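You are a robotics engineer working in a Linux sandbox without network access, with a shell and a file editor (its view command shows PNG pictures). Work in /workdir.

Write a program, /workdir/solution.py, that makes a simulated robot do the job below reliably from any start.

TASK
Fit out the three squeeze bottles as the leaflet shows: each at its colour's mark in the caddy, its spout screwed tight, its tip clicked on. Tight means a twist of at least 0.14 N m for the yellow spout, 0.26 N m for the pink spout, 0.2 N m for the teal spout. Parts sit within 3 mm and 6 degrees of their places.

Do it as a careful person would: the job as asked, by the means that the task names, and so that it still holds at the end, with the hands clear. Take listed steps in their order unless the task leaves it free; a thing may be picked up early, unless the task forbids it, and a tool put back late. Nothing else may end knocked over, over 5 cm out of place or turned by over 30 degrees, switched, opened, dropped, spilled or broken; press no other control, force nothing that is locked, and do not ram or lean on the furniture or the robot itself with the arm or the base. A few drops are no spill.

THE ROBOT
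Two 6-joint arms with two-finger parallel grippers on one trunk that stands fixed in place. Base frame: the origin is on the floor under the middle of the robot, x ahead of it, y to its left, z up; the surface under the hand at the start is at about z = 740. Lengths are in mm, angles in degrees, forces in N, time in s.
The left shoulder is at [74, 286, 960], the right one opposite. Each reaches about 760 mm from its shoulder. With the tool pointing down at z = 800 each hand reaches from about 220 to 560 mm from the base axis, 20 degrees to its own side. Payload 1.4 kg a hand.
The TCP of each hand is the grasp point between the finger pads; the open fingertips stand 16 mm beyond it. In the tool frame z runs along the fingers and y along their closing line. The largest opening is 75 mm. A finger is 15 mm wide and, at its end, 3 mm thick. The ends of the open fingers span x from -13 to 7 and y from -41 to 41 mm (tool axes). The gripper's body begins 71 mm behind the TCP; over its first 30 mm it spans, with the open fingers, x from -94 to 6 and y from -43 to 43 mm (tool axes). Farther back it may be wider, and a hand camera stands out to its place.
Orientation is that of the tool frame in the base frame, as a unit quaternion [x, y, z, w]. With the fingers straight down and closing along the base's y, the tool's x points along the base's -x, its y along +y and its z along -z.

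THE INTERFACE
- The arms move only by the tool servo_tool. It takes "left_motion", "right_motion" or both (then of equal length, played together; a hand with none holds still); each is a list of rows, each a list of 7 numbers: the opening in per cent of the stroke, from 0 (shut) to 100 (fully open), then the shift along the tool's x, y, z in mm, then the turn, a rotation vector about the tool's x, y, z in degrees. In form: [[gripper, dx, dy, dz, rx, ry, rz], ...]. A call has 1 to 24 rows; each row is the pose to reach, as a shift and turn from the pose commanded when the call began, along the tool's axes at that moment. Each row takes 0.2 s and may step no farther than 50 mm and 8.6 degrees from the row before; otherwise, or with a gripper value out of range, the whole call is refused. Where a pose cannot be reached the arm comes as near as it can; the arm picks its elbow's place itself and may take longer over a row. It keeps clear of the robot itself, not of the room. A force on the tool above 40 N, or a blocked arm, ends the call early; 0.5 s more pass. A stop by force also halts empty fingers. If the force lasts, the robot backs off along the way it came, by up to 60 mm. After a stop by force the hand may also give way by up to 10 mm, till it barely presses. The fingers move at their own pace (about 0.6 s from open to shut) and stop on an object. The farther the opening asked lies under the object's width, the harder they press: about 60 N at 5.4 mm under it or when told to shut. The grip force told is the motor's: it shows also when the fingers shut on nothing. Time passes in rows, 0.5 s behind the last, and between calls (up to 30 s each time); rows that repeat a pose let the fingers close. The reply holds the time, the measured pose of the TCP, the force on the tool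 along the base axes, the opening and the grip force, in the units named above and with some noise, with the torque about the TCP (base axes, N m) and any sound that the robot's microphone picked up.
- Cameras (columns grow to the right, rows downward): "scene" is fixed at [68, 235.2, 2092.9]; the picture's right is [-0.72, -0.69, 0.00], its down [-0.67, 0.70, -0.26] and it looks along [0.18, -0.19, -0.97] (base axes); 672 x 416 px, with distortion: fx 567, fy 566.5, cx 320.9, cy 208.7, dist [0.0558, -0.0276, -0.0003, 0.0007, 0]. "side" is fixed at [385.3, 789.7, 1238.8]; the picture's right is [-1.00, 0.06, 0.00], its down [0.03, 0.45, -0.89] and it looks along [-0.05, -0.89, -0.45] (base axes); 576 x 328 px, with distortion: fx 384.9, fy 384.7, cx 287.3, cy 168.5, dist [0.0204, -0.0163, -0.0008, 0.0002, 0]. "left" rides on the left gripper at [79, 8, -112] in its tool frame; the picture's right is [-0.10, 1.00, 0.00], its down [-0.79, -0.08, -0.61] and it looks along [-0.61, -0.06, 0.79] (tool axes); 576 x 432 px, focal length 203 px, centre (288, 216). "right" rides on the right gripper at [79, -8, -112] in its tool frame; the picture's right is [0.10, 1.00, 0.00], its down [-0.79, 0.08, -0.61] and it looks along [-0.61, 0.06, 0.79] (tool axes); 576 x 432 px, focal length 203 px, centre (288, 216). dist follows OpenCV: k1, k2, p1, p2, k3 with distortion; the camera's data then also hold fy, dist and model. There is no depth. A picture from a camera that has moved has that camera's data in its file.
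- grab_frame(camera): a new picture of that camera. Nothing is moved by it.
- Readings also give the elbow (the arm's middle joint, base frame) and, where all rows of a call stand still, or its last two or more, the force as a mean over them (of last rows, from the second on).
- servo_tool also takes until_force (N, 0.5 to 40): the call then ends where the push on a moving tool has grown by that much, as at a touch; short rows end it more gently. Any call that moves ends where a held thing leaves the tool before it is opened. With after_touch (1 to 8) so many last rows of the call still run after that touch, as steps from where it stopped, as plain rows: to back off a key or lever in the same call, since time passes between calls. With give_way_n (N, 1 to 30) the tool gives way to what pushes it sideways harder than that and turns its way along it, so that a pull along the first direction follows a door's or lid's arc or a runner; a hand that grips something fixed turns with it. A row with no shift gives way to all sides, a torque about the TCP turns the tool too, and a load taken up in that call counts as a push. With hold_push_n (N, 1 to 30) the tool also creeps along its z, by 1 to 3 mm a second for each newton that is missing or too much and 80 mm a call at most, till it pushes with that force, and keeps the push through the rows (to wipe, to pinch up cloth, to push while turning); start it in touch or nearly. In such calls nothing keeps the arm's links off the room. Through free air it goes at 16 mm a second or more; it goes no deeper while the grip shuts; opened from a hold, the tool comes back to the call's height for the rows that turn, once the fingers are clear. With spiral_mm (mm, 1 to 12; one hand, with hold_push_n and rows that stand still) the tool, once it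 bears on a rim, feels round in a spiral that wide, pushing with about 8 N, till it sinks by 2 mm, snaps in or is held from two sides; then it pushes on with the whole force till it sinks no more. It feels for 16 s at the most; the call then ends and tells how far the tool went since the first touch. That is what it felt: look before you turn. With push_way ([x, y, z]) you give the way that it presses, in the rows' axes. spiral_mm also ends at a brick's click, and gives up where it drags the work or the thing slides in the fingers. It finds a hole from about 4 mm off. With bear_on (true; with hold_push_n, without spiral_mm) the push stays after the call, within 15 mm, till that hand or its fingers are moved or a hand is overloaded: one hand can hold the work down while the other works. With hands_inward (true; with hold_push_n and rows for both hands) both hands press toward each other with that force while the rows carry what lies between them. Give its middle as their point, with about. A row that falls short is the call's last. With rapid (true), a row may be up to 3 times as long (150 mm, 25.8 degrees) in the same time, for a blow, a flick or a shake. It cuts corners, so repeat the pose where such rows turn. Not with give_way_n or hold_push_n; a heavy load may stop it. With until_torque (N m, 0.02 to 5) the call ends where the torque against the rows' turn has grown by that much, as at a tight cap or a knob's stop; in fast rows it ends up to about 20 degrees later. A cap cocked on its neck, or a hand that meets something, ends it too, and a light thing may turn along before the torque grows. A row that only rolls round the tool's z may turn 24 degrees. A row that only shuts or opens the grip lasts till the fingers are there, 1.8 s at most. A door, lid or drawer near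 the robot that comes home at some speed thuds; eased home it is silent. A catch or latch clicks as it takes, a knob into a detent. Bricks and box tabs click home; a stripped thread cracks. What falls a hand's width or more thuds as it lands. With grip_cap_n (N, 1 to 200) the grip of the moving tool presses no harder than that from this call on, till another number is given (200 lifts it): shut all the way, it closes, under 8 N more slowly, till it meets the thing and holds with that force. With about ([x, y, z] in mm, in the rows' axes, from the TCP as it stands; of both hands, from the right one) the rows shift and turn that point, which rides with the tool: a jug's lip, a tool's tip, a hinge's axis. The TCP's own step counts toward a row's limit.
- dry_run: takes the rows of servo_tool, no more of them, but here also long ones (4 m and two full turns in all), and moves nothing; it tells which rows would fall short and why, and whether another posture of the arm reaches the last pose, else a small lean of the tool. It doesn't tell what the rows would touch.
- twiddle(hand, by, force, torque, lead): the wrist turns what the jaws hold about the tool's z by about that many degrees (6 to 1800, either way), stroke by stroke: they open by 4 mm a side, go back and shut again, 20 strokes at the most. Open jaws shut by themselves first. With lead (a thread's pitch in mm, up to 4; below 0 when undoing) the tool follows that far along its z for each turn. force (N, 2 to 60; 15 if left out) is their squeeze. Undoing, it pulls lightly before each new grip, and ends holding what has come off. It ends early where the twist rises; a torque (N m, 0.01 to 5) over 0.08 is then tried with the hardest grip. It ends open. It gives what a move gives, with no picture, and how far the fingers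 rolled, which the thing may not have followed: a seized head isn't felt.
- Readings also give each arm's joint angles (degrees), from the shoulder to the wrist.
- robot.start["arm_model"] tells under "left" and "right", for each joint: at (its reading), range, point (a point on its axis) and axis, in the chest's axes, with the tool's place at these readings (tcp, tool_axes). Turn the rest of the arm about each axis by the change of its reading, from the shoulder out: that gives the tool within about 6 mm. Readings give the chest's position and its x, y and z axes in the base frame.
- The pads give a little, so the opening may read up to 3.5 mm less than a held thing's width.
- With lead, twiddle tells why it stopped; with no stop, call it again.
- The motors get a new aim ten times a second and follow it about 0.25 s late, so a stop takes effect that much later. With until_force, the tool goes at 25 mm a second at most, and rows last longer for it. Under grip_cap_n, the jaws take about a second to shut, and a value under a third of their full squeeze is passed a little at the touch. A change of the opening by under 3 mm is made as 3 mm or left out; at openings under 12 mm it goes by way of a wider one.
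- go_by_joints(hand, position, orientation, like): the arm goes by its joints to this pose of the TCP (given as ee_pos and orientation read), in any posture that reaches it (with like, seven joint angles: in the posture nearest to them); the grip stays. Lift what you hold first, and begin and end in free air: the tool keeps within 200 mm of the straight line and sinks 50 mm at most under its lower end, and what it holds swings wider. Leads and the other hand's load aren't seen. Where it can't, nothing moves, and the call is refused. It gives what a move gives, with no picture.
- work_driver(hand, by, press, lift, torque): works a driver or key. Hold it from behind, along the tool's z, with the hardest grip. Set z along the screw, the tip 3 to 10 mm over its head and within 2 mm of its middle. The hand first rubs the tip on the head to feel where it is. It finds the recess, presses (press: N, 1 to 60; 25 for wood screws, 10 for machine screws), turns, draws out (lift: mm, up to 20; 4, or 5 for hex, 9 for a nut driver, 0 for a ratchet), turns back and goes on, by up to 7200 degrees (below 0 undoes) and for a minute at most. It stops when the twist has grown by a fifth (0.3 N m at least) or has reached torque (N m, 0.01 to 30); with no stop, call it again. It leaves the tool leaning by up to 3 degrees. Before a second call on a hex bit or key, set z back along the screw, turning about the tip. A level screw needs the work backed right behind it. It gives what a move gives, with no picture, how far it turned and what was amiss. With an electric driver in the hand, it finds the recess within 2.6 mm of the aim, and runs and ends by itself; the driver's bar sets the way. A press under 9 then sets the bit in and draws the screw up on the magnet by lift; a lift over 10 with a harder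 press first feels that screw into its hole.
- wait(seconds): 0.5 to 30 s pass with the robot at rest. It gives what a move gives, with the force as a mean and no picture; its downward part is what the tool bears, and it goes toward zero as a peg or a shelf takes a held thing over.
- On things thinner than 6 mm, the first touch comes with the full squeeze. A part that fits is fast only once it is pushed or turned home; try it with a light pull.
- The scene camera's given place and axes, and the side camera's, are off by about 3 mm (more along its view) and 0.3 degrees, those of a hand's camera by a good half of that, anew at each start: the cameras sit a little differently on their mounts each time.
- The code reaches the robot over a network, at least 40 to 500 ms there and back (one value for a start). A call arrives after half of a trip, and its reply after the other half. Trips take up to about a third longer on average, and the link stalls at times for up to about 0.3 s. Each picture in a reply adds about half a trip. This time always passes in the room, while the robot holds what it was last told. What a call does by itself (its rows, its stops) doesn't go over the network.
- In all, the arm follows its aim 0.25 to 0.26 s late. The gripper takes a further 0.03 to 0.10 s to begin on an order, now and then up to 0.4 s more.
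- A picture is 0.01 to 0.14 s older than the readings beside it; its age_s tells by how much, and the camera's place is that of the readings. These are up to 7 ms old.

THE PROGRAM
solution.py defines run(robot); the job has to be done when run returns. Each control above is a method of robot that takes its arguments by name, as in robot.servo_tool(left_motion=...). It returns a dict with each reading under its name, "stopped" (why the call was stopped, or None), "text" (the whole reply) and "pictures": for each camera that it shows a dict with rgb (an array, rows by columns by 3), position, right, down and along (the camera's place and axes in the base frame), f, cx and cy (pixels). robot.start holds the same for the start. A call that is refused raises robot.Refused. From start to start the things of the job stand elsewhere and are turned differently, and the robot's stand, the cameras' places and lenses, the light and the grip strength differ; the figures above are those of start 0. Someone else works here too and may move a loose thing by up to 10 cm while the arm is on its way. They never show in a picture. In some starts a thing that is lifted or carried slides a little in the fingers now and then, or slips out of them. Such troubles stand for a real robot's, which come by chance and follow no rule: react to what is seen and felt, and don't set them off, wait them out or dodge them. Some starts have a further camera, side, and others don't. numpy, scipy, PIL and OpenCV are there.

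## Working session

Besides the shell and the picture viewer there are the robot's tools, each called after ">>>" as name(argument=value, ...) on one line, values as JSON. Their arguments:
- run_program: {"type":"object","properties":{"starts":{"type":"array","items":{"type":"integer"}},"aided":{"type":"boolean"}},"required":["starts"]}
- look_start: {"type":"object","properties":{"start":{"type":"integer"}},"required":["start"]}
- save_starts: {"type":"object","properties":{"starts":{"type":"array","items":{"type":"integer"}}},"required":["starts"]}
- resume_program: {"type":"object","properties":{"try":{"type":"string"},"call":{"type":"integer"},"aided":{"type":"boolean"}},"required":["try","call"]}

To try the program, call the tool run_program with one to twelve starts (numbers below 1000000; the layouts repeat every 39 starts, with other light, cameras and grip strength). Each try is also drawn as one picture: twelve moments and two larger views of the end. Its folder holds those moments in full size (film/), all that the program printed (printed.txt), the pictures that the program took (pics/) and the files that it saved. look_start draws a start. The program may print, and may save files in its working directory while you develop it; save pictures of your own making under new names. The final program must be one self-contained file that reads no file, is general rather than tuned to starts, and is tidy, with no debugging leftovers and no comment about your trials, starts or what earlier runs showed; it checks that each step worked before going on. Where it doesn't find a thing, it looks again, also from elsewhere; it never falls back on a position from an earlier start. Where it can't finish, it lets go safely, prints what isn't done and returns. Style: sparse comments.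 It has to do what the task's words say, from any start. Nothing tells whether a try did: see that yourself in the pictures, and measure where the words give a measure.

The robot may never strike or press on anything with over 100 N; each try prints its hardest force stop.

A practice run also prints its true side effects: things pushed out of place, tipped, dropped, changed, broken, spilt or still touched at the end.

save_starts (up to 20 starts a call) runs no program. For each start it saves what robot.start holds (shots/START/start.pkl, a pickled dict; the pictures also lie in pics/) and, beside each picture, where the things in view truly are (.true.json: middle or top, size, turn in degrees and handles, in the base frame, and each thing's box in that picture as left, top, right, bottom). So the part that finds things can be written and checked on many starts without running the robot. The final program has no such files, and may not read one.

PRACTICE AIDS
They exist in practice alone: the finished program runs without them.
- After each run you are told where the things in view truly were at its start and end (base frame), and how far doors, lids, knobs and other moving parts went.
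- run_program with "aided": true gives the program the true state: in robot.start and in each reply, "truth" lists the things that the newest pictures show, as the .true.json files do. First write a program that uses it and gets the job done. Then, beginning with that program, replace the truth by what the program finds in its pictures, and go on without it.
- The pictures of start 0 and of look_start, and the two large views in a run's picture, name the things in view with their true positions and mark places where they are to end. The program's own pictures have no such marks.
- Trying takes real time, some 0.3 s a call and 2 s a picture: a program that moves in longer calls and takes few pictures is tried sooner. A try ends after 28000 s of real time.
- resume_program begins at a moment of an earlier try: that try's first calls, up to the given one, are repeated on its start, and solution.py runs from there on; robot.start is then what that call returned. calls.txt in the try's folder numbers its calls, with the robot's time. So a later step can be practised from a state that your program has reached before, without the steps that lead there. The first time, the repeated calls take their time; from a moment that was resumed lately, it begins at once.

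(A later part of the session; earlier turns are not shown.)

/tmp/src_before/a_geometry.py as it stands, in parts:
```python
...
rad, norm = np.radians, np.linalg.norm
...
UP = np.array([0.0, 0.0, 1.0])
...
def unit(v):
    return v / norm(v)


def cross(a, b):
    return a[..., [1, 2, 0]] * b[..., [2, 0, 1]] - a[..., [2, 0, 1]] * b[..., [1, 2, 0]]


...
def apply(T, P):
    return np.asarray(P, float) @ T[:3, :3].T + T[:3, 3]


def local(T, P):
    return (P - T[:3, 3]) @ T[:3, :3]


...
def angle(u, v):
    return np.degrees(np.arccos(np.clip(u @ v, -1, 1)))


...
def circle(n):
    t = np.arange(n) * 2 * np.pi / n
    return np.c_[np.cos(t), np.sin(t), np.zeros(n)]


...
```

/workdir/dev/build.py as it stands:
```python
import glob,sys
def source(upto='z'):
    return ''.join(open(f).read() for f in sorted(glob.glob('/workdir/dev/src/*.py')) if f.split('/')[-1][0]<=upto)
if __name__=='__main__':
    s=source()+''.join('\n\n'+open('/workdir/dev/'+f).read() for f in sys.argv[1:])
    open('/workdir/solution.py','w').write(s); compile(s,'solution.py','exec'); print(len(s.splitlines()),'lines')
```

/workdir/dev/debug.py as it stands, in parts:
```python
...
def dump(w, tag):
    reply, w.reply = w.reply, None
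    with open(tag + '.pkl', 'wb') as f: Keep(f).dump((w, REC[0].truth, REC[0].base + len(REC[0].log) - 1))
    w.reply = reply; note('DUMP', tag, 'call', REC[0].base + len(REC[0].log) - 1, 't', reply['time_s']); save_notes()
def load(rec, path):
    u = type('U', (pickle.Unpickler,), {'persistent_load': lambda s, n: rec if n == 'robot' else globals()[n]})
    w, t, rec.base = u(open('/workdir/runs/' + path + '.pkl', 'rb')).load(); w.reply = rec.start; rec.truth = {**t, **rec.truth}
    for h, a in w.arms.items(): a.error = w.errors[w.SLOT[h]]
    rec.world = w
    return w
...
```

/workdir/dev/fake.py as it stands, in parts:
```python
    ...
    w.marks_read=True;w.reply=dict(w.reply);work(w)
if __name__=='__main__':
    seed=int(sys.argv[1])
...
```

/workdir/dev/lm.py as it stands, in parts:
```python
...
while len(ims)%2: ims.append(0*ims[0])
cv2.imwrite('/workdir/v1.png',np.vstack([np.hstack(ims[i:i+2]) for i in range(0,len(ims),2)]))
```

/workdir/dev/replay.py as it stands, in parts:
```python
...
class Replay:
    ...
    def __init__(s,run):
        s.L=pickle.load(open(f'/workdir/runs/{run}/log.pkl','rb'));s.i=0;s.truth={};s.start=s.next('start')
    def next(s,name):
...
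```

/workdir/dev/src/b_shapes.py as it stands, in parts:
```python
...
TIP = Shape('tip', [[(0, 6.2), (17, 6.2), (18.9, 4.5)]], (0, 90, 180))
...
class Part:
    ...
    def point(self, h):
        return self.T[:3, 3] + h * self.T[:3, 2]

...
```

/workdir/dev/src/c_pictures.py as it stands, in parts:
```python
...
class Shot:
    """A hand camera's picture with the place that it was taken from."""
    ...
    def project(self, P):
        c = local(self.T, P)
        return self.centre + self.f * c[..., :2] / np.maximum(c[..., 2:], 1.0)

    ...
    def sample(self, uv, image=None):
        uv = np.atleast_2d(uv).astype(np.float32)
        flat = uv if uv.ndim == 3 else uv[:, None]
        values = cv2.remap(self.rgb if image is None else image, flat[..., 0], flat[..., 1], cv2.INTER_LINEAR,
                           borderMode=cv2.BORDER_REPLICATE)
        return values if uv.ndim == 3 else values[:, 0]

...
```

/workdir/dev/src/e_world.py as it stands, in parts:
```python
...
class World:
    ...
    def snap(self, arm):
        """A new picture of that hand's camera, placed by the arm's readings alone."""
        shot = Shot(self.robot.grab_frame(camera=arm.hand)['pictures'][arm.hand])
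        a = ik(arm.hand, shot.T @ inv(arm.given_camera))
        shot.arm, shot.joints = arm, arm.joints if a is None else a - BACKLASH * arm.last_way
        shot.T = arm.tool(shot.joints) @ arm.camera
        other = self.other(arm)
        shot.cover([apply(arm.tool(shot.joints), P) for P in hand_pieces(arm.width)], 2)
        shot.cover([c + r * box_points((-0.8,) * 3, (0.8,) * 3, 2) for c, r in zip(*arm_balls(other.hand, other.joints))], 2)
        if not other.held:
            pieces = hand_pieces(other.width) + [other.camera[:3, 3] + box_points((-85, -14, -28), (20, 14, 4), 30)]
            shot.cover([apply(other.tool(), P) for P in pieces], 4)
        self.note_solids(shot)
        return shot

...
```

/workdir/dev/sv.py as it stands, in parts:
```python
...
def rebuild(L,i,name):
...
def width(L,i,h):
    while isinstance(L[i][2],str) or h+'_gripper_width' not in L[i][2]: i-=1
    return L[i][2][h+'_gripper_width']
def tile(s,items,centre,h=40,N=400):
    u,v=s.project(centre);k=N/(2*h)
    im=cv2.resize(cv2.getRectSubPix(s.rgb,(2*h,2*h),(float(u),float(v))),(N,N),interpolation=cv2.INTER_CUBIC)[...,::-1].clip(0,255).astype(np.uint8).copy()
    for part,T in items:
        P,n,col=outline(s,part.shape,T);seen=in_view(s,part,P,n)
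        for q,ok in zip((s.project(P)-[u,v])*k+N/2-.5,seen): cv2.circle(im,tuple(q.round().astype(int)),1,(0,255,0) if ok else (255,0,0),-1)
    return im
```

```bash
cd /workdir/dev; for s in 4 5 9 14 19 20 10 1 21 23 6 8; do echo == $s; grep "MOVE.* tip\|gripped.* tip\|^held.* tip\|TROUBLE.* tip\|left the tool" ../runs/026_start$s/notes.txt | awk '/^MOVE/{n=0} /^held/{n++; if(n>2) next} {print}' | sed 's/  */ /g; s/\[ /[/g; s/ \]/]/g; s/\. / /g; s/\.\]/]/g; s/yellow /y/g; s/pink /p/g; s/teal /t/g; s/ cost [0-9.]*//; s/MOVE //; s/gripped .tip/  g/; s/held .tip/  h/; s/TROUBLE/ !!/' | cut -c1-140 | awk '/^  [gh]/{printf "%s",$0;next}{printf "\n%s",$0}'; echo; done
```

```text
== 4

ptip via right 78 [-2.5 0 12.5] [256 -34 759] l-11 > [294 17 768] l-12 call 29 true [254.0, -26.0, 746.0] y3 t90  g 1.41 12.20 28.3  h 0.93 0.85 [-0.4 -0 -0.3] [-0 27.4 0]
ptip via right 107 [-3.6 0 12.9] [256 -34 759] l-11 > [296 14 768] l1 call 45 true [255.0, -25.0, 771.0] y92 t90  h 1.00 1.00 [-0.1 -0 -0] [-0 0.1 -0]
ytip via right -90 [0 0 11] [347 -159 766] l0 > [367 -315 766] l0 call 59 true [350.0, -150.0, 755.0] y21 t88  g 0.67 12.20 22.0  h 0.96 0.91 [0.8 0.2 0.5] [0 14.3 -0]
 !! the ytip has swung in the fingers call 71 clear_away
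ttip last right -72 [2.5 0 12.5] [307 -129 768] l18 > [423 5 894] l-72 call 284 true [313.0, -122.0, 755.0] y-66 t90  g 0.65 12.20 22.8  h 0.92 0.71 [0.7 0.4 0.4] [-0 42.2 -0]
ttip via right -25 [3.5 0 12.5] [307 -129 768] l18 > [236 -22 762] l-24 call 298 true [313.0, -121.0, 785.0] y-62 t90  h 0.92 0.86 [-0.5 0.1 -0.3] [-0 -32.6 -0]
ttip last right -8 [0 0 8] [234 -28 760] l-8 > [433 -1 901] l-8 call 306 true [236.0, -27.0, 746.0] y-7 t90  g 0.83 12.00 22.9  h 0.91 0.84 [-0 0 -0] [-0 9.9 -0]
ttip last right 2 [0.4 0 7.3] [234 -28 760] l-8 > [434 -1 900] l1 call 316 true [236.0, -23.0, 774.0] y-25 t89  h 1.00 0.97 [-0.5 0 -0.3] [-0 8 0]  h 0.81 0.81 [-0.3 0.1 -0.2] [0 1.4 -0]
ttip last right 16 [0 0 8] [431 -254 769] l16 > [432 -3 901] l16 call 442 true [440.0, -245.0, 755.0] y-82 t88
 !! the ttip is not where it was call 447 sight
== 5

ptip via right -72 [2.5 0 12.5] [301 11 759] l21 > [265 -19 759] l17 call 31 true [304.0, 10.0, 746.0] y59 t90  g 3.22 11.80 23.8  h 0.92 0.86 [-0.9 0 -0.5] [-0 4.1 -0]  h 0.84 0.84 [-0.1 0 -0.1] [0 1.1 0]
ttip via right 90 [0 0 11] [375 -63 766] l0 > [265 -72 757] l0 call 58 true [372.0, -70.0, 755.0] y-5 t90  g 0.78 12.20 27.9  h 1.02 1.01 [-0.8 -0.1 -0.5] [-0 7.6 -0]
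 !! the ttip has swung in the fingers call 70 clear_away
ytip last right -72 [2.5 0 12.5] [325 -106 768] l17 > [460 75 894] l-71 call 322 true [324.0, -110.0, 755.0] y101 t88  g 1.23 11.60 25.4  h 0.97 0.69 [2.3 -0.1 1.4] [-0 28.5 -0]
ytip via right -42 [5.2 0 15.1] [325 -106 768] l17 > [265 20 760] l47 call 338 true [327.0, -111.0, 784.0] y105 t89  h 0.62 0.58 [1.2 -0 0.7] [0 14.8 0]
ytip last right -56 [2.5 0 12.5] [277 35 758] l33 > [460 74 898] l-56 call 344 true [275.0, 40.0, 746.0] y1 t90  g 0.79 11.80 24.1  h 0.93 0.76 [0.4 0.1 0.2] [0 26.5 0]
ytip via right -29 [3.1 0 13.4] [277 35 758] l33 > [304 -120 762] l-28 call 355 true [274.0, 39.0, 773.0] y0 t90  h 0.97 0.96 [-0 0.3 -0] [-0 2.2 -0]
ytip last left 8 [0 0 8] [294 -121 760] l7 > [469 70 901] l8 call 361 true [287.0, -126.0, 746.0] y-90 t90
 !! the ytip is not where it was call 364 sight
ytip via right -90 [0 0 11] [290 -123 757] l0 > [294 -118 757] l0 call 392 true [287.0, -126.0, 746.0] y-90 t90  g 0.41 12.20 22.7  h 0.83 0.54 [-1.4 -0.1 -0.9] [0 44.3 -0]
ytip via right -40 [-1.3 0 9.8] [290 -123 757] l0 > [386 -290 769] l-40 call 403 true [294.0, -122.0, 776.0] y-89 t90  h 1.00 0.70 [-0.9 -0 -0.6] [0 -36.7 0]
ytip via right 0 [0 0 8] [387 -281 769] l0 > [295 -120 760] l0 call 412 true [380.0, -285.0, 755.0] y-177 t90
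 !! the ytip is not where it was call 415 sight
ytip last right -64 [2.5 0 12.5] [387 -272 767] l26 > [459 75 896] l-64 call 445 true [380.0, -285.0, 755.0] y-177 t90  g 0.56 12.00 22.9  h 0.67 0.61 [-0.6 0.2 -0.4] [-0 32.8 -0]
ytip via right -29 [2.2 0 11.9] [387 -272 767] l26 > [271 -160 761] l-29 call 455 true [381.0, -284.0, 782.0] y-179 t90  h 0.92 0.74 [-1.2 0 -0.7] [-0 -31.9 -0]
ytip last left 24 [0 0 8] [266 -162 759] l23 > [467 71 900] l24 call 464 true [260.0, -172.0, 746.0] y-36 t88
 !! the ytip is not where it was call 468 sight
== 9

ytip via right -90 [0 0 11] [355 -20 766] l0 > [294 13 757] l0 call 27 true [359.0, -20.0, 755.0] y5 t90  g 0.11 12.20 29.3  h 0.90 0.86 [0.5 0.1 0.3] [-0 14.1 0]
 !! the ytip has swung in the fingers call 36 clear_away
ttip via right -90 [0 0 11] [385 16 766] l0 > [294 2 757] l0 call 68 true [389.0, 19.0, 755.0] y12 t88  g 0.75 12.00 24.4  h 0.93 0.88 [1.7 0.2 1.2] [0 9.3 0]
ttip via right -80 [1.2 0 12.5] [385 16 766] l0 > [293 72 759] l9 call 81 true [388.0, 20.0, 779.0] y10 t88  h 0.84 0.79 [-0.7 0 -0.5] [-0 14.8 -0]
ytip last left -72 [2.5 0 12.5] [287 -61 759] l18 > [496 70 894] l-71 call 278 true [293.0, -65.0, 746.0] y-151 t90  g 0.35 12.00 24.2  h 0.85 0.63 [0.4 0.2 0.3] [0 38.5 0]
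ytip via left -30 [2.5 0 12.8] [287 -61 759] l18 > [321 128 762] l-29 call 291 true [294.0, -66.0, 775.0] y-153 t90  h 1.00 0.63 [-1.7 0 -1.1] [0 -37.2 0]
 !! the ytip is not where it was call 297 set_down
ytip last right -64 [2.5 0 12.5] [321 103 759] l26 > [483 62 896] l-63 call 329 true [326.0, 110.0, 746.0] y162 t90  g 1.83 12.00 24.5  h 0.96 0.94 [-0.8 -0 -0.6] [0 5.2 0]  h 0.92 0.92 [0.3 0.1 0.2] [0 -0.1 0]
ytip last left 16 [0 0 8] [294 -72 760] l15 > [492 57 901] l15 call 399 true [301.0, -75.0, 746.0] y-151 t90  g 0.84 11.20 27.7  h 0.78 0.69 [-1.2 -0 -0.8] [0 -11.2 -0]
ytip via left 5 [-0.7 0 7.3] [294 -72 760] l15 > [294 -44 759] l4 call 409 true [299.0, -75.0, 769.0] y-147 t88  h 0.77 0.77 [0 -0.1 0] [0 -0.4 -0]
ytip last left 16 [0 0 8] [292 -41 760] l16 > [492 57 901] l15 call 418 true [298.0, -45.0, 746.0] y-148 t90  g 0.80 11.20 28.0  h 0.73 0.62 [-0.8 -0 -0.5] [0 -11 -0]
ytip via left 5 [-0.9 0 8.2] [292 -41 760] l16 > [294 -44 760] l4 call 430 true [298.0, -45.0, 771.0] y-156 t88  h 0.73 0.73 [0 0 0] [0 -0.3 -0]
ytip last left 16 [0 0 8] [292 -40 760] l15 > [492 57 901] l15 call 439 true [298.0, -43.0, 746.0] y-147 t90  g 1.59 11.40 27.2  h 0.62 0.53 [-2.4 0.1 -1.5] [0 -13.8 -0]
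ytip via left 2 [-1 0 5.8] [292 -40 760] l15 > [294 -44 758] l2 call 451 true [298.0, -46.0, 774.0] y-147 t86  h 0.48 0.48 [0.1 0 0.1] [0 -0.7 -0]
ytip last left 16 [0 0 8] [295 -42 760] l15 > [492 57 901] l15 call 460 true [301.0, -46.0, 746.0] y-149 t90  g 0.65 11.20 26.2  h 0.72 0.45 [-2.4 0.1 -1.5] [0 -14.5 -0]
ytip via left 1 [-2.3 0 7] [295 -42 760] l15 > [294 -43 759] l1 call 471 true [303.0, -49.0, 774.0] y-141 t87  h 0.55 0.55 [0.1 0.1 0] [0 -0.2 -0]
ytip last left 16 [0 0 8] [291 -36 760] l15 > [492 57 901] l15 call 480 true [297.0, -40.0, 746.0] y-149 t88  g 2.29 11.40 25.7  h 0.93 0.82 [-1.2 0.1 -0.8] [0 -13.6 -0]
ytip via left 2 [-3.5 0 7] [291 -36 760] l15 > [293 -27 759] l1 call 493 true [298.0, -39.0, 775.0] y-142 t90  h 0.74 0.74 [0 0.1 0] [0 0.5 -0]
ytip last left 16 [0 0 8] [291 -26 760] l15 > [492 57 901] l15 call 502 true [297.0, -28.0, 746.0] y-150 t90  g 1.20 11.40 26.7  h 0.91 0.80 [-1.1 0.1 -0.8] [0 -15.1 -0]
ytip via left 1 [-1.8 0 6.6] [291 -26 760] l15 > [294 -28 759] l0 call 515 true [298.0, -28.0, 773.0] y-136 t89  h 0.69 0.69 [-0.1 -0 -0] [0 1.4 -0]
 !! no way to take the ytip call 523 work
== 14

ytip via left 90 [0 0 11] [366 25 766] l0 > [250 -33 757] l0 call 27 true [368.0, 31.0, 755.0] y-18 t88  g 2.64 12.20 30.9  h 0.86 0.86 [-0.7 -0.2 -0.4] [-0 3.7 -0]
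ytip via left 97 [-0.8 0 13.2] [366 25 766] l0 > [250 -30 759] l7 call 42 true [369.0, 31.0, 782.0] y-22 t88  h 0.80 0.80 [-0.1 -0.2 -0.1] [-0 -0.3 -0]
ttip via right 90 [0 0 11] [316 59 766] l0 > [250 33 757] l0 call 54 true [317.0, 63.0, 755.0] y84 t90  g 1.29 11.40 25.9
STOPPED stopped in row 4 (right hand): the held thing left the tool; the commanded pose is now the measured one []
ttip via left 90 [0 0 11] [317 56 766] l0 > [339 178 766] l0 call 97 true [316.0, 62.0, 755.0] y87 t90  g 0.83 12.20 30.1  h 1.02 0.89 [-1.2 0.1 -0.7] [0 18.2 -0]
 !! the ttip has swung in the fingers call 106 clear_away
ptip via right -78 [-2.5 0 12.5] [352 99 767] l12 > [321 113 767] l11 call 361 true [349.0, 115.0, 755.0] y23 t90  g 0.61 10.40 26.5
STOPPED stopped in row 3 (right hand): the held thing left the tool; the commanded pose is now the measured one []
== 19

ytip via left -34 [2.5 0 12.5] [320 25 765] l54 > [263 51 761] l-34 call 31 true [321.0, 20.0, 755.0] y14 t88  g 0.59 11.80 29.1  h 0.84 0.83 [-1 -0 -0.6] [-0 -3.2 -0]  h 0.98 0.98 [-0.3 -0.2 -0.2] [0 -0.5 0]
ttip via left 90 [0 0 11] [361 74 766] l0 > [369 193 766] l0 call 59 true [353.0, 80.0, 755.0] y-78 t90  g 0.71 12.00 28.1  h 1.01 0.99 [-0.9 0 -0.5] [-0 13.3 0]
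 !! the ttip has swung in the fingers call 69 clear_away
ttip last right -64 [2.5 0 12.5] [369 192 768] l25 > [367 -4 896] l-63 call 267 true [361.0, 206.0, 755.0] y176 t88  g 1.38 11.80 29.7  h 0.84 0.57 [0.8 0.1 0.5] [0 32.5 0]
ttip via right -29 [4.5 0 13.3] [369 192 768] l25 > [263 -65 761] l-28 call 283 true [359.0, 204.0, 778.0] y170 t87  h 0.92 0.77 [-1.5 0 -0.9] [-0 -1.4 -0]
ttip last right 8 [0 0 8] [266 -80 760] l8 > [360 6 901] l8 call 292 true [265.0, -76.0, 746.0] y179 t88
 !! the ttip is not where it was call 294 sight
ttip last right -56 [2.5 0 12.5] [268 -91 758] l34 > [366 -3 898] l-55 call 320 true [265.0, -76.0, 746.0] y179 t88  g 0.45 12.00 28.5  h 0.61 0.53 [-1.7 0.1 -1.1] [0 9.3 0]
 !! the ttip has swung in the fingers call 334 advance
ttip last left -72 [2.5 0 12.5] [264 -68 759] l18 > [365 19 894] l-72 call 372 true [264.0, -68.0, 746.0] y22 t88  g 2.79 11.00 28.6  h 0.85 0.74 [0.5 -0.1 0.3] [0 17.4 0]
ttip last left -54 [5.3 0 14.4] [264 -68 759] l18 > [368 20 897] l-54 call 390 true [261.0, -66.0, 770.0] y19 t88  h 1.02 1.02 [0.8 -0.1 0.5] [-0 -0.3 -0]  h 1.02 1.02 [-0.8 0.2 -0.5] [0 -0 0]
== 20

ptip via right -90 [0 0 11] [313 1 757] l0 > [265 42 757] l0 call 27 true [303.0, -6.0, 746.0] y99 t90  g 1.30 11.90 22.7  h 0.75 0.58 [-1.2 -0 -0.7] [0 36.1 0]
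 !! the ptip has swung in the fingers call 43 clear_away
ttip via right -78 [-2.5 0 12.5] [362 -17 767] l11 > [407 -255 767] l11 call 82 true [355.0, -20.0, 755.0] y-18 t88  g 1.31 11.90 22.9  h 0.98 0.62 [-3.6 0 -2.3] [-0 10.9 -0]
 !! the ttip has swung in the fingers call 96 clear_away
ytip last left -64 [2.5 0 12.5] [339 -88 768] l25 > [356 20 896] l-63 call 260 true [330.0, -98.0, 755.0] y74 t90  g 0.29 11.90 23.1  h 0.68 0.56 [1.4 -0 0.9] [-0 32.3 -0]
ytip via left -29 [4.1 0 13.6] [339 -88 768] l25 > [402 295 762] l-29 call 274 true [330.0, -99.0, 785.0] y71 t90  h 0.87 0.73 [-1.5 0 -0.9] [-0 -32.8 -0]
 !! the ytip is not where it was call 281 set_down
ytip via left 90 [0 0 11] [358 305 757] l0 > [384 392 757] l0 call 308 true [353.0, 295.0, 746.0] y108 t88  g 0.85 11.90 28.8  h 0.97 0.97 [1.4 0 0.9] [-0 -0.4 0]  h 0.98 0.98 [0.2 0.2 -0.1] [0 -1.8 -0]
ytip via left -90 [0 0 11] [382 391 757] l0 > [383 389 757] l0 call 324 true [385.0, 375.0, 746.0] y-153 t90  g 1.78 12.20 29.6  h 0.50 0.31 [0.7 0 0.4] [-0 44.4 -0]
ytip via left -38 [2.3 0 12] [382 391 757] l0 > [383 399 760] l-37 call 337 true [385.0, 372.0, 773.0] y-138 t88  h 0.98 0.49 [-4 -0.1 -2.4] [-0 -40.7 -0]
ytip last left -56 [2.5 0 12.5] [388 385 758] l33 > [356 20 898] l-55 call 346 true [389.0, 381.0, 746.0] y18 t88  g 0.74 11.90 28.4  h 0.93 0.73 [1 -0.1 0.6] [-0 21.4 -0]
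ytip via left -34 [3.6 0 13.7] [388 385 758] l33 > [383 415 761] l-34 call 357 true [389.0, 382.0, 773.0] y23 t88  h 1.01 1.01 [0.2 -0 0.1] [-0 -0.1 -0]
ytip last left 8 [0 0 8] [382 412 760] l8 > [351 9 901] l8 call 364 true [386.0, 401.0, 749.0] y71 t0  g 0.43 11.90 27.2  h 1.01 1.01 [-0.6 0 -0.4] [-0 -0 0]  h 1.00 1.00 [0 -0.1 0] [0 -0.5 -0]
== 10

ytip via right -96 [-2.5 0 12.5] [253 -13 759] l-6 > [250 -64 759] l-6 call 29 true [249.0, -6.0, 746.0] y157 t88  g 0.88 11.60 29.5  h 1.02 0.98 [-0.8 0.2 -0.5] [0 12 -0]
ytip via right -84 [-3.8 0 12.7] [253 -13 759] l-6 > [392 -345 758] l6 call 40 true [249.0, -5.0, 771.0] y156 t88
STOPPED stopped in row 24 (right hand): the held thing left the tool; the commanded pose is now the measured one []
ptip last right -56 [2.5 0 12.5] [307 79 767] l33 > [391 -4 898] l-55 call 263 true [301.0, 91.0, 755.0] y-8 t88  g 1.31 11.90 28.1  h 0.75 0.49 [-3.4 0.1 -2] [0 22.9 0]
ptip via right -33 [-0.5 0 11.6] [307 79 767] l33 > [369 -426 762] l-33 call 280 true [298.0, 91.0, 782.0] y-13 t88  h 1.00 1.00 [0.1 -0 0.1] [-0 -0 -0]
ptip last right 8 [0 0 8] [371 -426 760] l7 > [385 6 901] l8 call 291 true [370.0, -423.0, 749.0] y-155 t0  g 1.35 12.20 26.6  h 1.06 1.06 [0.6 0.1 0.4] [-0 2.1 0]  h 1.01 1.01 [-0 0.1 -0] [-0 0.4 0]
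ptip last right -8 [0 0 8] [234 56 760] l-7 > [384 8 901] l-8 call 359 true [226.0, 59.0, 749.0] y-30 t0  g 1.70 12.20 26.4  h 1.03 1.03 [-1 0.1 -0.6] [-0 -0.4 -0]  h 1.00 1.00 [0 0.1 0] [0 -0 0]
== 1

ttip via left 90 [0 0 11] [302 90 757] l0 > [339 133 766] l0 call 29 true [305.0, 98.0, 746.0] y-175 t88  g 1.14 11.80 28.1  h 0.86 0.76 [0.9 -0.4 0.6] [0 23 -0]
ttip via left 114 [1.2 0 12.1] [302 90 757] l0 > [339 133 767] l8 call 42 true [301.0, 99.0, 773.0] y-174 t88  h 0.92 0.91 [-0.2 -0 -0.1] [-0 -8.9 -0]
ttip last right -72 [2.5 0 12.5] [338 134 767] l17 > [447 71 894] l-72 call 220 true [342.0, 144.0, 755.0] y145 t88
 !! the ttip is not where it was call 222 sight
ttip last left -64 [2.5 0 12.5] [386 181 768] l26 > [448 58 896] l-64 call 251 true [389.0, 192.0, 755.0] y163 t90  g 0.78 11.80 21.8  h 1.02 0.98 [0.5 -0.3 0.3] [-0 7.2 -0]
ttip last left -56 [3.2 0 13.6] [386 181 768] l26 > [460 79 898] l-55 call 263 true [389.0, 192.0, 782.0] y160 t90  h 1.02 1.02 [0.3 0.1 0.2] [0 -0.1 0]  h 1.03 0.79 [1.8 -0.1 1.1] [-0 -32.6 -0]
 !! the grip missed the ttip call 327 click_on
ttip last left -56 [2.5 0 12.5] [433 132 767] l34 > [463 74 898] l-55 call 353 true [437.0, 131.0, 755.0] y13 t88  g 0.37 11.80 29.9  h 0.85 0.85 [-0.5 -0.1 -0.3] [0 -1.2 0]  h 1.01 0.85 [1.2 0.1 0.8] [0 20.6 0]
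== 21

ptip via right -90 [0 0 11] [295 -38 757] l0 > [279 -62 757] l0 call 31 true [296.0, -31.0, 746.0] y167 t88  g 1.02 12.20 30.2  h 1.05 1.05 [-1.7 0.1 -1.1] [0 0.2 0]  h 1.01 1.01 [-0.1 0.2 -0.1] [0 2.2 0]
ttip last right -64 [2.5 0 12.5] [381 -70 768] l25 > [468 -31 896] l-64 call 278 true [387.0, -67.0, 755.0] y80 t88  g 2.39 11.80 26.4  h 0.74 0.50 [-0.9 0 -0.6] [0 32.5 0]
ttip via right -31 [0.3 0 13.4] [381 -70 768] l25 > [389 -111 772] l-30 call 292 true [389.0, -71.0, 782.0] y80 t89  h 0.97 0.76 [-1.4 0.1 -0.9] [0 -27.8 0]
ttip last right 16 [0 0 8] [383 -105 769] l16 > [476 -40 901] l16 call 301 true [387.0, -101.0, 758.0] y47 t0  g 1.84 11.80 23.3  h 0.96 0.96 [-0.8 0.2 -0.5] [-0 -1.9 0]  h 1.01 0.91 [0.7 0.5 0.5] [-0 -12.3 0]
== 23

ytip via right 0 [0 0 8] [352 -11 769] l0 > [250 30 760] l0 call 27 true [355.0, -10.0, 758.0] y-90 t0  g 0.89 12.20 23.6  h 1.05 1.05 [1.1 0.3 0.7] [-0 -0.3 -0]  h 1.05 1.05 [-0.1 0.1 -0] [-0 -0.7 -0]
ttip via right -102 [2.5 0 12.5] [385 31 767] l-11 > [250 -42 758] l-12 call 48 true [387.0, 31.0, 755.0] y40 t90  g 0.78 12.20 23.7  h 0.99 0.96 [1.3 0.2 0.9] [-0 -11.7 0]
ttip via right -114 [4.3 0 12.9] [385 31 767] l-11 > [250 -41 758] l-9 call 60 true [388.0, 31.0, 779.0] y47 t90  h 0.95 0.94 [-0.6 0.3 -0.4] [0 39.3 -0]
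ytip last left -8 [0 0 8] [251 30 760] l-8 > [451 66 901] l-7 call 265 true [254.0, 30.0, 749.0] y-76 t0  g 0.65 11.90 24.5  h 1.05 1.05 [-1.2 0 -0.7] [-0 -1.5 -0]  h 1.03 1.03 [0.2 -0 0.2] [-0 -0 -0]
== 6

ytip via right 90 [0 0 11] [285 43 766] l0 > [309 -148 766] l0 call 99 true [287.0, 49.0, 755.0] y-166 t90  g 0.75 12.00 22.5  h 1.04 0.77 [1.9 0.1 1.2] [0 1.4 -0]  h 0.93 0.88 [0.2 0.1 0.1] [0 7.3 0]
ttip via left 90 [0 0 11] [318 55 766] l0 > [296 133 766] l0 call 130 true [319.0, 65.0, 755.0] y11 t90  g 0.60 11.60 26.2  h 0.84 0.77 [0.9 -0.1 0.6] [-0 21.8 -0]
ttip via left 113 [1.4 0 11.8] [318 55 766] l0 > [296 133 767] l8 call 141 true [318.0, 66.0, 781.0] y8 t89  h 0.67 0.67 [-0 -0.1 -0] [-0 1.2 -0]
ytip last left -64 [2.5 0 12.5] [304 -150 768] l26 > [426 -87 896] l-64 call 333 true [312.0, -152.0, 755.0] y33 t90  g 2.34 12.20 22.4  h 0.57 0.54 [1.8 -0 1.1] [-0 34.3 -0]
ytip via left -27 [5.8 0 15.2] [304 -150 768] l26 > [246 86 763] l-26 call 349 true [312.0, -154.0, 781.0] y34 t88  h 0.87 0.53 [-2.9 0.1 -1.7] [-0 -10.4 -0]
ytip last right 0 [0 0 8] [242 86 760] l0 > [421 -99 901] l0 call 357 true [245.0, 87.0, 749.0] y37 t0  g 1.77 12.00 29.4  h 1.03 1.03 [-1.3 -0.1 -0.8] [0 -1.2 0]  h 1.01 1.01 [0.4 0 0.3] [-0 -0 -0]
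== 8

ytip via right 0 [0 0 8] [349 -106 769] l0 > [400 -345 760] l0 call 28 true [355.0, -110.0, 758.0] y-90 t0  g 0.77 11.80 30.2  h 1.04 1.04 [-0.1 -0.1 -0.1] [0 -1.9 0]  h 1.05 1.05 [-0.1 -0.1 -0.1] [0 0 0]
ptip last right -64 [2.5 0 12.5] [371 22 767] l26 > [462 -72 896] l-64 call 234 true [386.0, 17.0, 755.0] y-87 t90  g 0.74 11.90 29.9  h 0.73 0.64 [1 -0.1 0.6] [0 22.6 0]
ptip via right -41 [2.9 0 13.1] [371 22 767] l26 > [368 -251 769] l-40 call 246 true [387.0, 19.0, 782.0] y-90 t89  h 1.01 0.84 [-0.8 0 -0.5] [0 -23.1 0]
ptip last right 16 [0 0 8] [370 -239 769] l15 > [457 -62 901] l16 call 255 true [376.0, -245.0, 758.0] y-113 t180  g 0.43 12.00 28.4  h 0.96 0.84 [3.3 0.1 2.1] [-0 -32.4 0]
ptip via right -18 [3.3 0 9.7] [370 -239 769] l15 > [376 -437 760] l-18 call 267 true [378.0, -244.0, 786.0] y-113 t180  h 1.03 0.76 [-4.1 0.1 -2.4] [-0 31.2 -0]
ptip last right 8 [0 0 8] [368 -433 760] l7 > [458 -61 901] l8 call 276 true [366.0, -437.0, 749.0] y-140 t180  g 0.80 11.90 30.4  h 1.00 1.00 [0.5 0.2 0.3] [-0 1.5 0]  h 1.02 1.02 [-0.1 0.3 -0] [-0 0.3 0]
 !! the ptip does not go on call 466 carry_out
ptip last right -8 [0 0 8] [369 -240 770] l-8 > [459 -62 901] l-8 call 503 true [372.0, -244.0, 758.0] y-98 t180  g 0.73 11.80 29.3  h 1.06 1.06 [-0.2 -0 -0.1] [0 0.3 0]  h 0.80 0.78 [0.2 -0 0.2] [-0 21.6 -0]
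ptip last right 24 [0 0 8] [368 -240 769] l23 > [456 -62 900] l23 call 559 true [375.0, -244.0, 758.0] y-91 t180  g 0.59 12.20 29.1  h 0.96 0.77 [4 -0 2.6] [-0 -38.5 0]
ptip via right -18 [4.4 0 10.4] [368 -240 769] l23 > [377 -438 760] l-17 call 568 true [376.0, -244.0, 784.0] y-91 t179  h 0.98 0.76 [-0.4 0.2 -0.3] [-0 -49.8 -0]
ptip last right -56 [2.5 0 12.5] [376 -433 758] l34 > [462 -72 898] l-56 call 578 true [384.0, -440.0, 746.0] y-107 t90  g 2.00 11.80 30.4  h 0.73 0.49 [-2.2 -0.1 -1.3] [0 25.6 0]
ptip via right -30 [0.7 0 13.2] [376 -433 758] l34 > [384 -442 763] l-29 call 593 true [387.0, -439.0, 775.0] y-108 t89  h 1.00 1.00 [0.2 -0.1 0.1] [-0 -0.2 -0]
ptip last right 24 [0 0 8] [384 -440 759] l23 > [456 -62 900] l23 call 603 true [389.0, -445.0, 749.0] y-172 t0  g 0.91 11.80 31.7  h 0.93 0.83 [2.1 0.2 1.3] [-0 -36.2 0]
ptip via right -15 [1.3 0 9.3] [384 -440 759] l23 > [388 -452 761] l-14 call 615 true [390.0, -445.0, 776.0] y-172 t0  h 0.95 0.88 [0.8 -0 0.5] [-0 -44 -0]
ptip last right -56 [2.5 0 12.5] [385 -449 758] l34 > [462 -72 898] l-56 call 621 true [394.0, -457.0, 746.0] y-130 t88  g 1.11 11.90 30.5  h 0.56 0.46 [-1.3 -0.1 -0.8] [-0 21.8 -0]
ptip via right -34 [1.6 0 12.6] [385 -449 758] l34 > [381 -457 762] l-34 call 634 true [393.0, -459.0, 773.0] y-122 t90  h 0.84 0.84 [0.3 -0.1 0.2] [-0 0.7 -0]
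ptip last right 24 [0 0 8] [382 -454 759] l23 > [456 -62 900] l23 call 644 true [386.0, -459.0, 749.0] y-177 t180  g 0.76 12.00 30.9  h 0.86 0.85 [-0.4 0.1 -0.3] [-0 -10.1 0]
ptip last right 14 [-0.5 0 7.1] [382 -454 759] l23 > [457 -61 900] l13 call 655 true [384.0, -458.0, 774.0] y-177 t179  h 1.01 1.01 [0 0.2 0] [-0 0.7 0]  h 0.98 0.98 [-0.1 0.1 -0] [-0 1.7 0]
 !! no way to take the ptip call 697 work
```

```bash
cd /workdir/dev; cat replay.py; cat > hv.py <<'E'
"""held views: hv.py RUN:call:name ... (first picture at or before call)"""
from sv import *
ims=[];LL={}
for a in sys.argv[1:]:
    run,i,name=a.split(':');i=int(i);run=run if '_' in run else f'026_start{run}'
    L=LL.setdefault(run,None) or pickle.load(open(f'/workdir/runs/{run}/log.pkl','rb'));LL[run]=L
    while L[i][0]!='grab_frame': i-=1
    name={'y':'yellow','p':'pink','t':'teal'}[name[0]]+' '+{'t':'tip','s':'spout','b':'bottle'}[name[1]]
    s,parts,st=rebuild(L,i,name);p=parts[name]
    T0=L[i-1][2]['_state']['parts'][name]
    im=np.hstack([tile(s,[],p.middle,24,240),tile(s,[(p,p.T)],p.middle,24,240)])
    cv2.putText(im,f'{a} t{p.tilt:.0f} was {angle(T0[:3,2],UP):.0f}',(3,14),0,.5,(0,255,0));ims.append(im)
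while len(ims)%3: ims.append(0*ims[0])
cv2.imwrite('/workdir/v1.png',np.vstack([np.hstack(ims[i:i+3]) for i in range(0,len(ims),3)]))
E
python hv.py 4:298:tt 5:338:yt 5:355:yt 5:403:yt 9:291:yt 9:409:yt 9:81:tt 19:283:tt 20:274:yt 1:42:tt 8:267:pt 8:568:pt
```

```text
import build,pickle,sys,time;exec(build.source());exec(open('/workdir/dev/debug.py').read())
class Done(BaseException): pass
class Replay:
    class Refused(Exception): pass
    def __init__(s,run):
        s.L=pickle.load(open(f'/workdir/runs/{run}/log.pkl','rb'));s.i=0;s.truth={};s.start=s.next('start')
    def next(s,name):
        if s.i>=len(s.L): raise Done
        n,k,r=s.L[s.i];s.i+=1
        if n!=name: print('diverged at',s.i,n,name);raise Done
        if isinstance(r,str): raise s.Refused(r)
        r=dict(r)
        for t in r.get('truth',[]): s.truth[t['name']]=t
        if 'pictures' in r: r['pictures']={c:dict(p,rgb=cv2.imdecode(p['rgb'],1)) for c,p in r['pictures'].items()}
        return r
    def __getattr__(s,name): return lambda **k:s.next(name)
def rd(r,h): return pose(Rotation.from_quat(r[h+'_orientation']).as_matrix(),r[h+'_ee_pos'])
def row(x): return pose(rot(rad(x[4:7])),x[1:4])
```

View /workdir/v1.png

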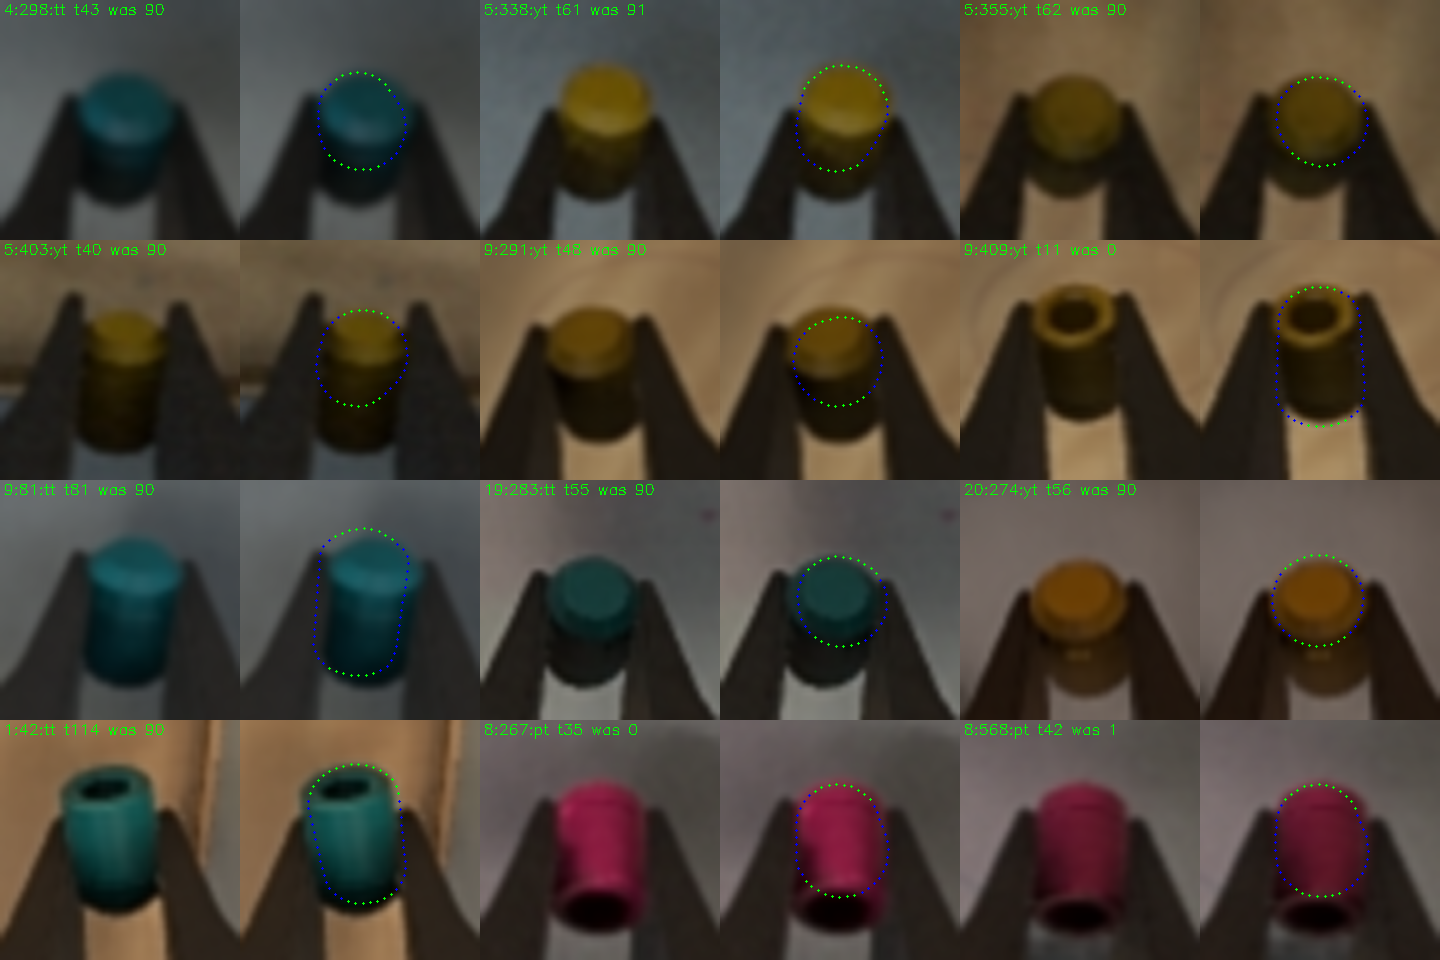

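```bash
cd /workdir/runs; grep -H "^end " 026_start*/notes.txt | sed 's/026_start//; s/\/notes.txt:end//; s/ tip//' | awk '{printf "%s %s e%s d%s t%d | ", $1,substr($2,1,1),$3,$4,$5} NR%5==0{print ""}'; python - <<'E'
import glob,cv2,numpy as np
ims=[]
for f in sorted(glob.glob('/workdir/runs/026_start*/notes.txt')):
    for l in open(f):
        if l.startswith('end '):
            w=l.split();im=cv2.resize(cv2.imread(f[:-9]+w[-1]),(120,120),interpolation=cv2.INTER_CUBIC)
            cv2.putText(im,f"{f.split('start')[1].split('/')[0]} e{float(w[3]):.0f} d{w[4]} t{float(w[5]):.0f}",(1,10),0,.35,(0,255,0));cv2.circle(im,(60,60),1,(0,255,0),-1);ims.append(im)
while len(ims)%11: ims.append(0*ims[0])
cv2.imwrite('/workdir/v1.png',np.vstack([np.hstack(ims[i:i+11]) for i in range(0,len(ims),11)]))
E
```

```text
1 t e18.90 d0.8748414 t89 | 1 t e0 d0.35154265 t90 | 1 t e18.90 d0.70403755 t89 | 10 y e18.90 d0.35198957 t90 | 10 p e18.90 d0.35858095 t89 | 
10 p e0 d0.7815451 t89 | 10 p e18.90 d-0.07979643 t0 | 14 y e18.90 d0.2477364 t89 | 14 t e0 d0.27428514 t90 | 14 t e18.90 d0.25327718 t89 | 
14 t e0 d0.39015448 t90 | 14 p e0 d0.2840731 t90 | 19 y e18.90 d0.28860152 t83 | 19 y e0 d0.5983021 t88 | 19 t e0 d0.52675784 t90 | 
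19 t e0 d0.89098006 t90 | 19 t e0 d0.80662173 t90 | 19 t e0 d0.26147413 t90 | 19 t e18.90 d0.85015327 t90 | 20 p e18.90 d0.7051296 t89 | 
20 t e0 d0.31541735 t90 | 20 t e18.90 d0.81177634 t89 | 20 y e0 d-0.049759746 t90 | 20 y e0 d0.32532465 t89 | 21 p e18.90 d0.13882107 t89 | 
21 p e0 d0.7386996 t90 | 21 t e18.90 d0.1576289 t89 | 23 y e18.90 d-0.08705032 t0 | 23 t e0 d0.36112034 t90 | 4 p e18.90 d0.21546239 t89 | 
4 y e18.90 d0.4244883 t89 | 4 t e18.90 d0.032929003 t90 | 5 p e0 d0.24704081 t92 | 5 p e18.90 d0.70639086 t89 | 5 t e18.90 d0.52624965 t89 | 
5 y e0 d-0.031008601 t90 | 5 y e18.90 d0.57899225 t89 | 5 y e18.90 d0.28884286 t89 | 5 y e0 d0.71850777 t90 | 6 y e18.90 d0.2613799 t89 | 
6 y e0 d0.19985837 t90 | 6 t e0 d0.5321017 t90 | 8 y e18.90 d-0.043928266 t0 | 8 p e18.90 d0.24747318 t90 | 9 y e0 d-0.07876599 t90 | 
9 t e0 d0.8697412 t89 | 9 y e18.90 d0.16090369 t89 | 9 y e0 d0.8169359 t90 | 9 y e18.90 d0.2913556 t89 | 9 y e0 d0.7137444 t90 | 
```

View /workdir/v1.png

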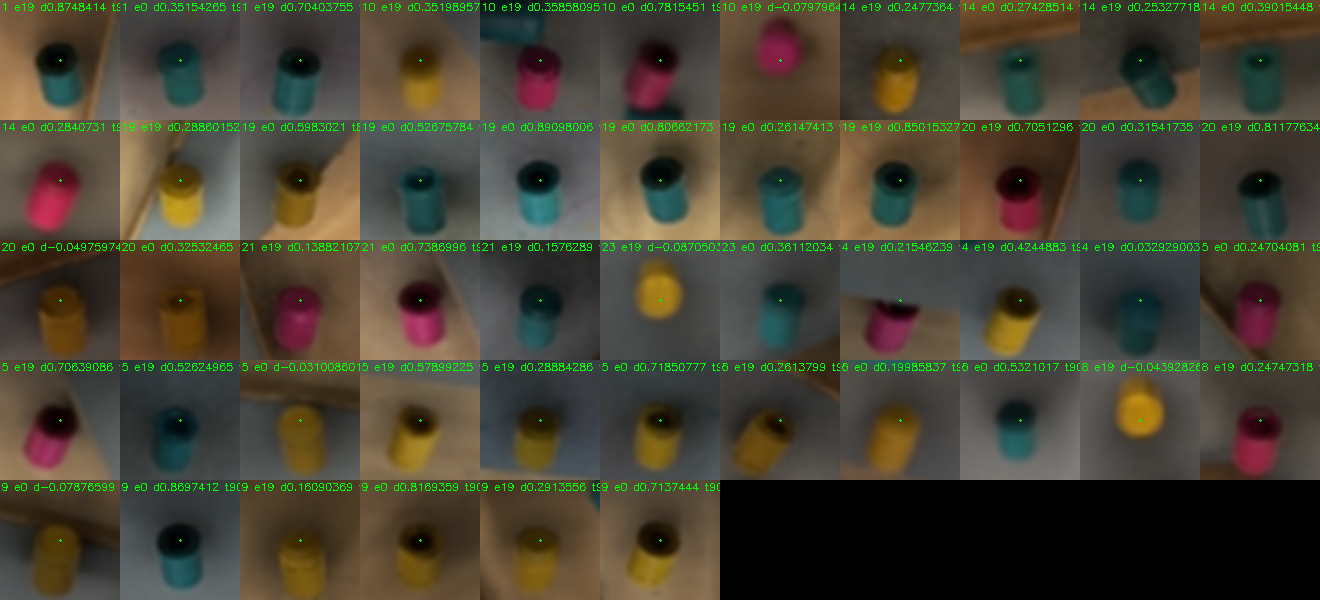

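```bash
cd /workdir/dev; cat > t39.py <<'E'
from sv import *
import glob
D=[]
for f in sorted(glob.glob('/workdir/runs/026_start*')+glob.glob('/workdir/runs/024_start*')):
    L=pickle.load(open(f+'/log.pkl','rb'));last={}
    for i,(n,k,r) in enumerate(L):
        if n!='grab_frame' or '_state' not in r or r['_state']['shot'] is None: continue
        st=r['_state'];c=k['camera']
        if norm(st['shot'][:3,3]-st['tools'][c][:3,3])>150 or norm(st['shot'][:3,3]-st['tools'][c][:3,3])<125: continue
        for name,T in st['parts'].items():
            if 'tip' not in name: continue
            ends=local(st['tools'][c],apply(T,[UP*0,UP*18.9]));wd=width(L,i,c)
            kind='view' if abs(wd-60)<1.5 and norm(ends-[-14,0,36],axis=1).min()<12 else 'held' if wd<13 and norm(ends.mean(0)-[0,0,10])<9 else None
            if kind=='held' and i-last.get(name,-99)<25: continue
            if kind:
                if kind=='held': last[name]=i;T=L[i-1][2]['_state']['parts'][name]
                s,parts,_=rebuild(L,i,name);s.solids=[];s.raw=cv2.imdecode(r['pictures'][c]['rgb'],1)
                D.append((f.split('/')[-1],i,kind,name,T,s,st['tools'][c]))
pickle.dump([(a,b,c,d,T,dict(rgb=s.raw,T=s.T,cov=s.covered),tool) for a,b,c,d,T,s,tool in D],open('out/ends.pkl','wb'))
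print(len(D),sum(d[2]=='view' for d in D))
E
python t39.py; cat > t40.py <<'E'
from sv import *
def data():
    for run,i,kind,name,T,d,tool in pickle.load(open('/workdir/dev/out/ends.pkl','rb')):
        s=Shot(dict(rgb=d['rgb'],right=[1,0,0],down=[0,1,0],along=[0,0,1],position=[0,0,0],f=203.,cx=288,cy=216));s.T=d['T'];s.covered=d['cov']
        p=Part(name.split()[0],TIP);p.T=T;s.tool=tool;s.tag=f'{run[8:]}:{i}'
        yield kind,s,p
def face(s,p,N=96,R=9):
    end=0 if local(p.T,s.eye)[2]<9 else 18.9
    up=unit(cross(p.axis,cross(s.eye-p.point(end),p.axis)));side=cross(up,p.axis)
    g=np.linspace(-R,R,N);P=p.point(end)+g[None,:,None]*side-g[:,None,None]*up
    return s.sample(s.project(P)),end,abs(unit(s.eye-p.point(end))@p.axis)
if __name__=='__main__':
    ims=[]
    for k,(kind,s,p) in enumerate(data()):
        if kind!=sys.argv[1]: continue
        im,end,c=face(s,p);im=(255*(im/np.percentile(im,97)).clip(0,1)**.7)[...,::-1].astype(np.uint8).copy()
        cv2.putText(im,f'{k} {c:.1f}',(1,10),0,.4,(255,255,255));ims.append(im)
    while len(ims)%13: ims.append(0*ims[0])
    cv2.imwrite('/workdir/v1.png',np.vstack([np.hstack(ims[i:i+13]) for i in range(0,len(ims),13)]))
E
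python t40.py view
```

```text
133 54
```

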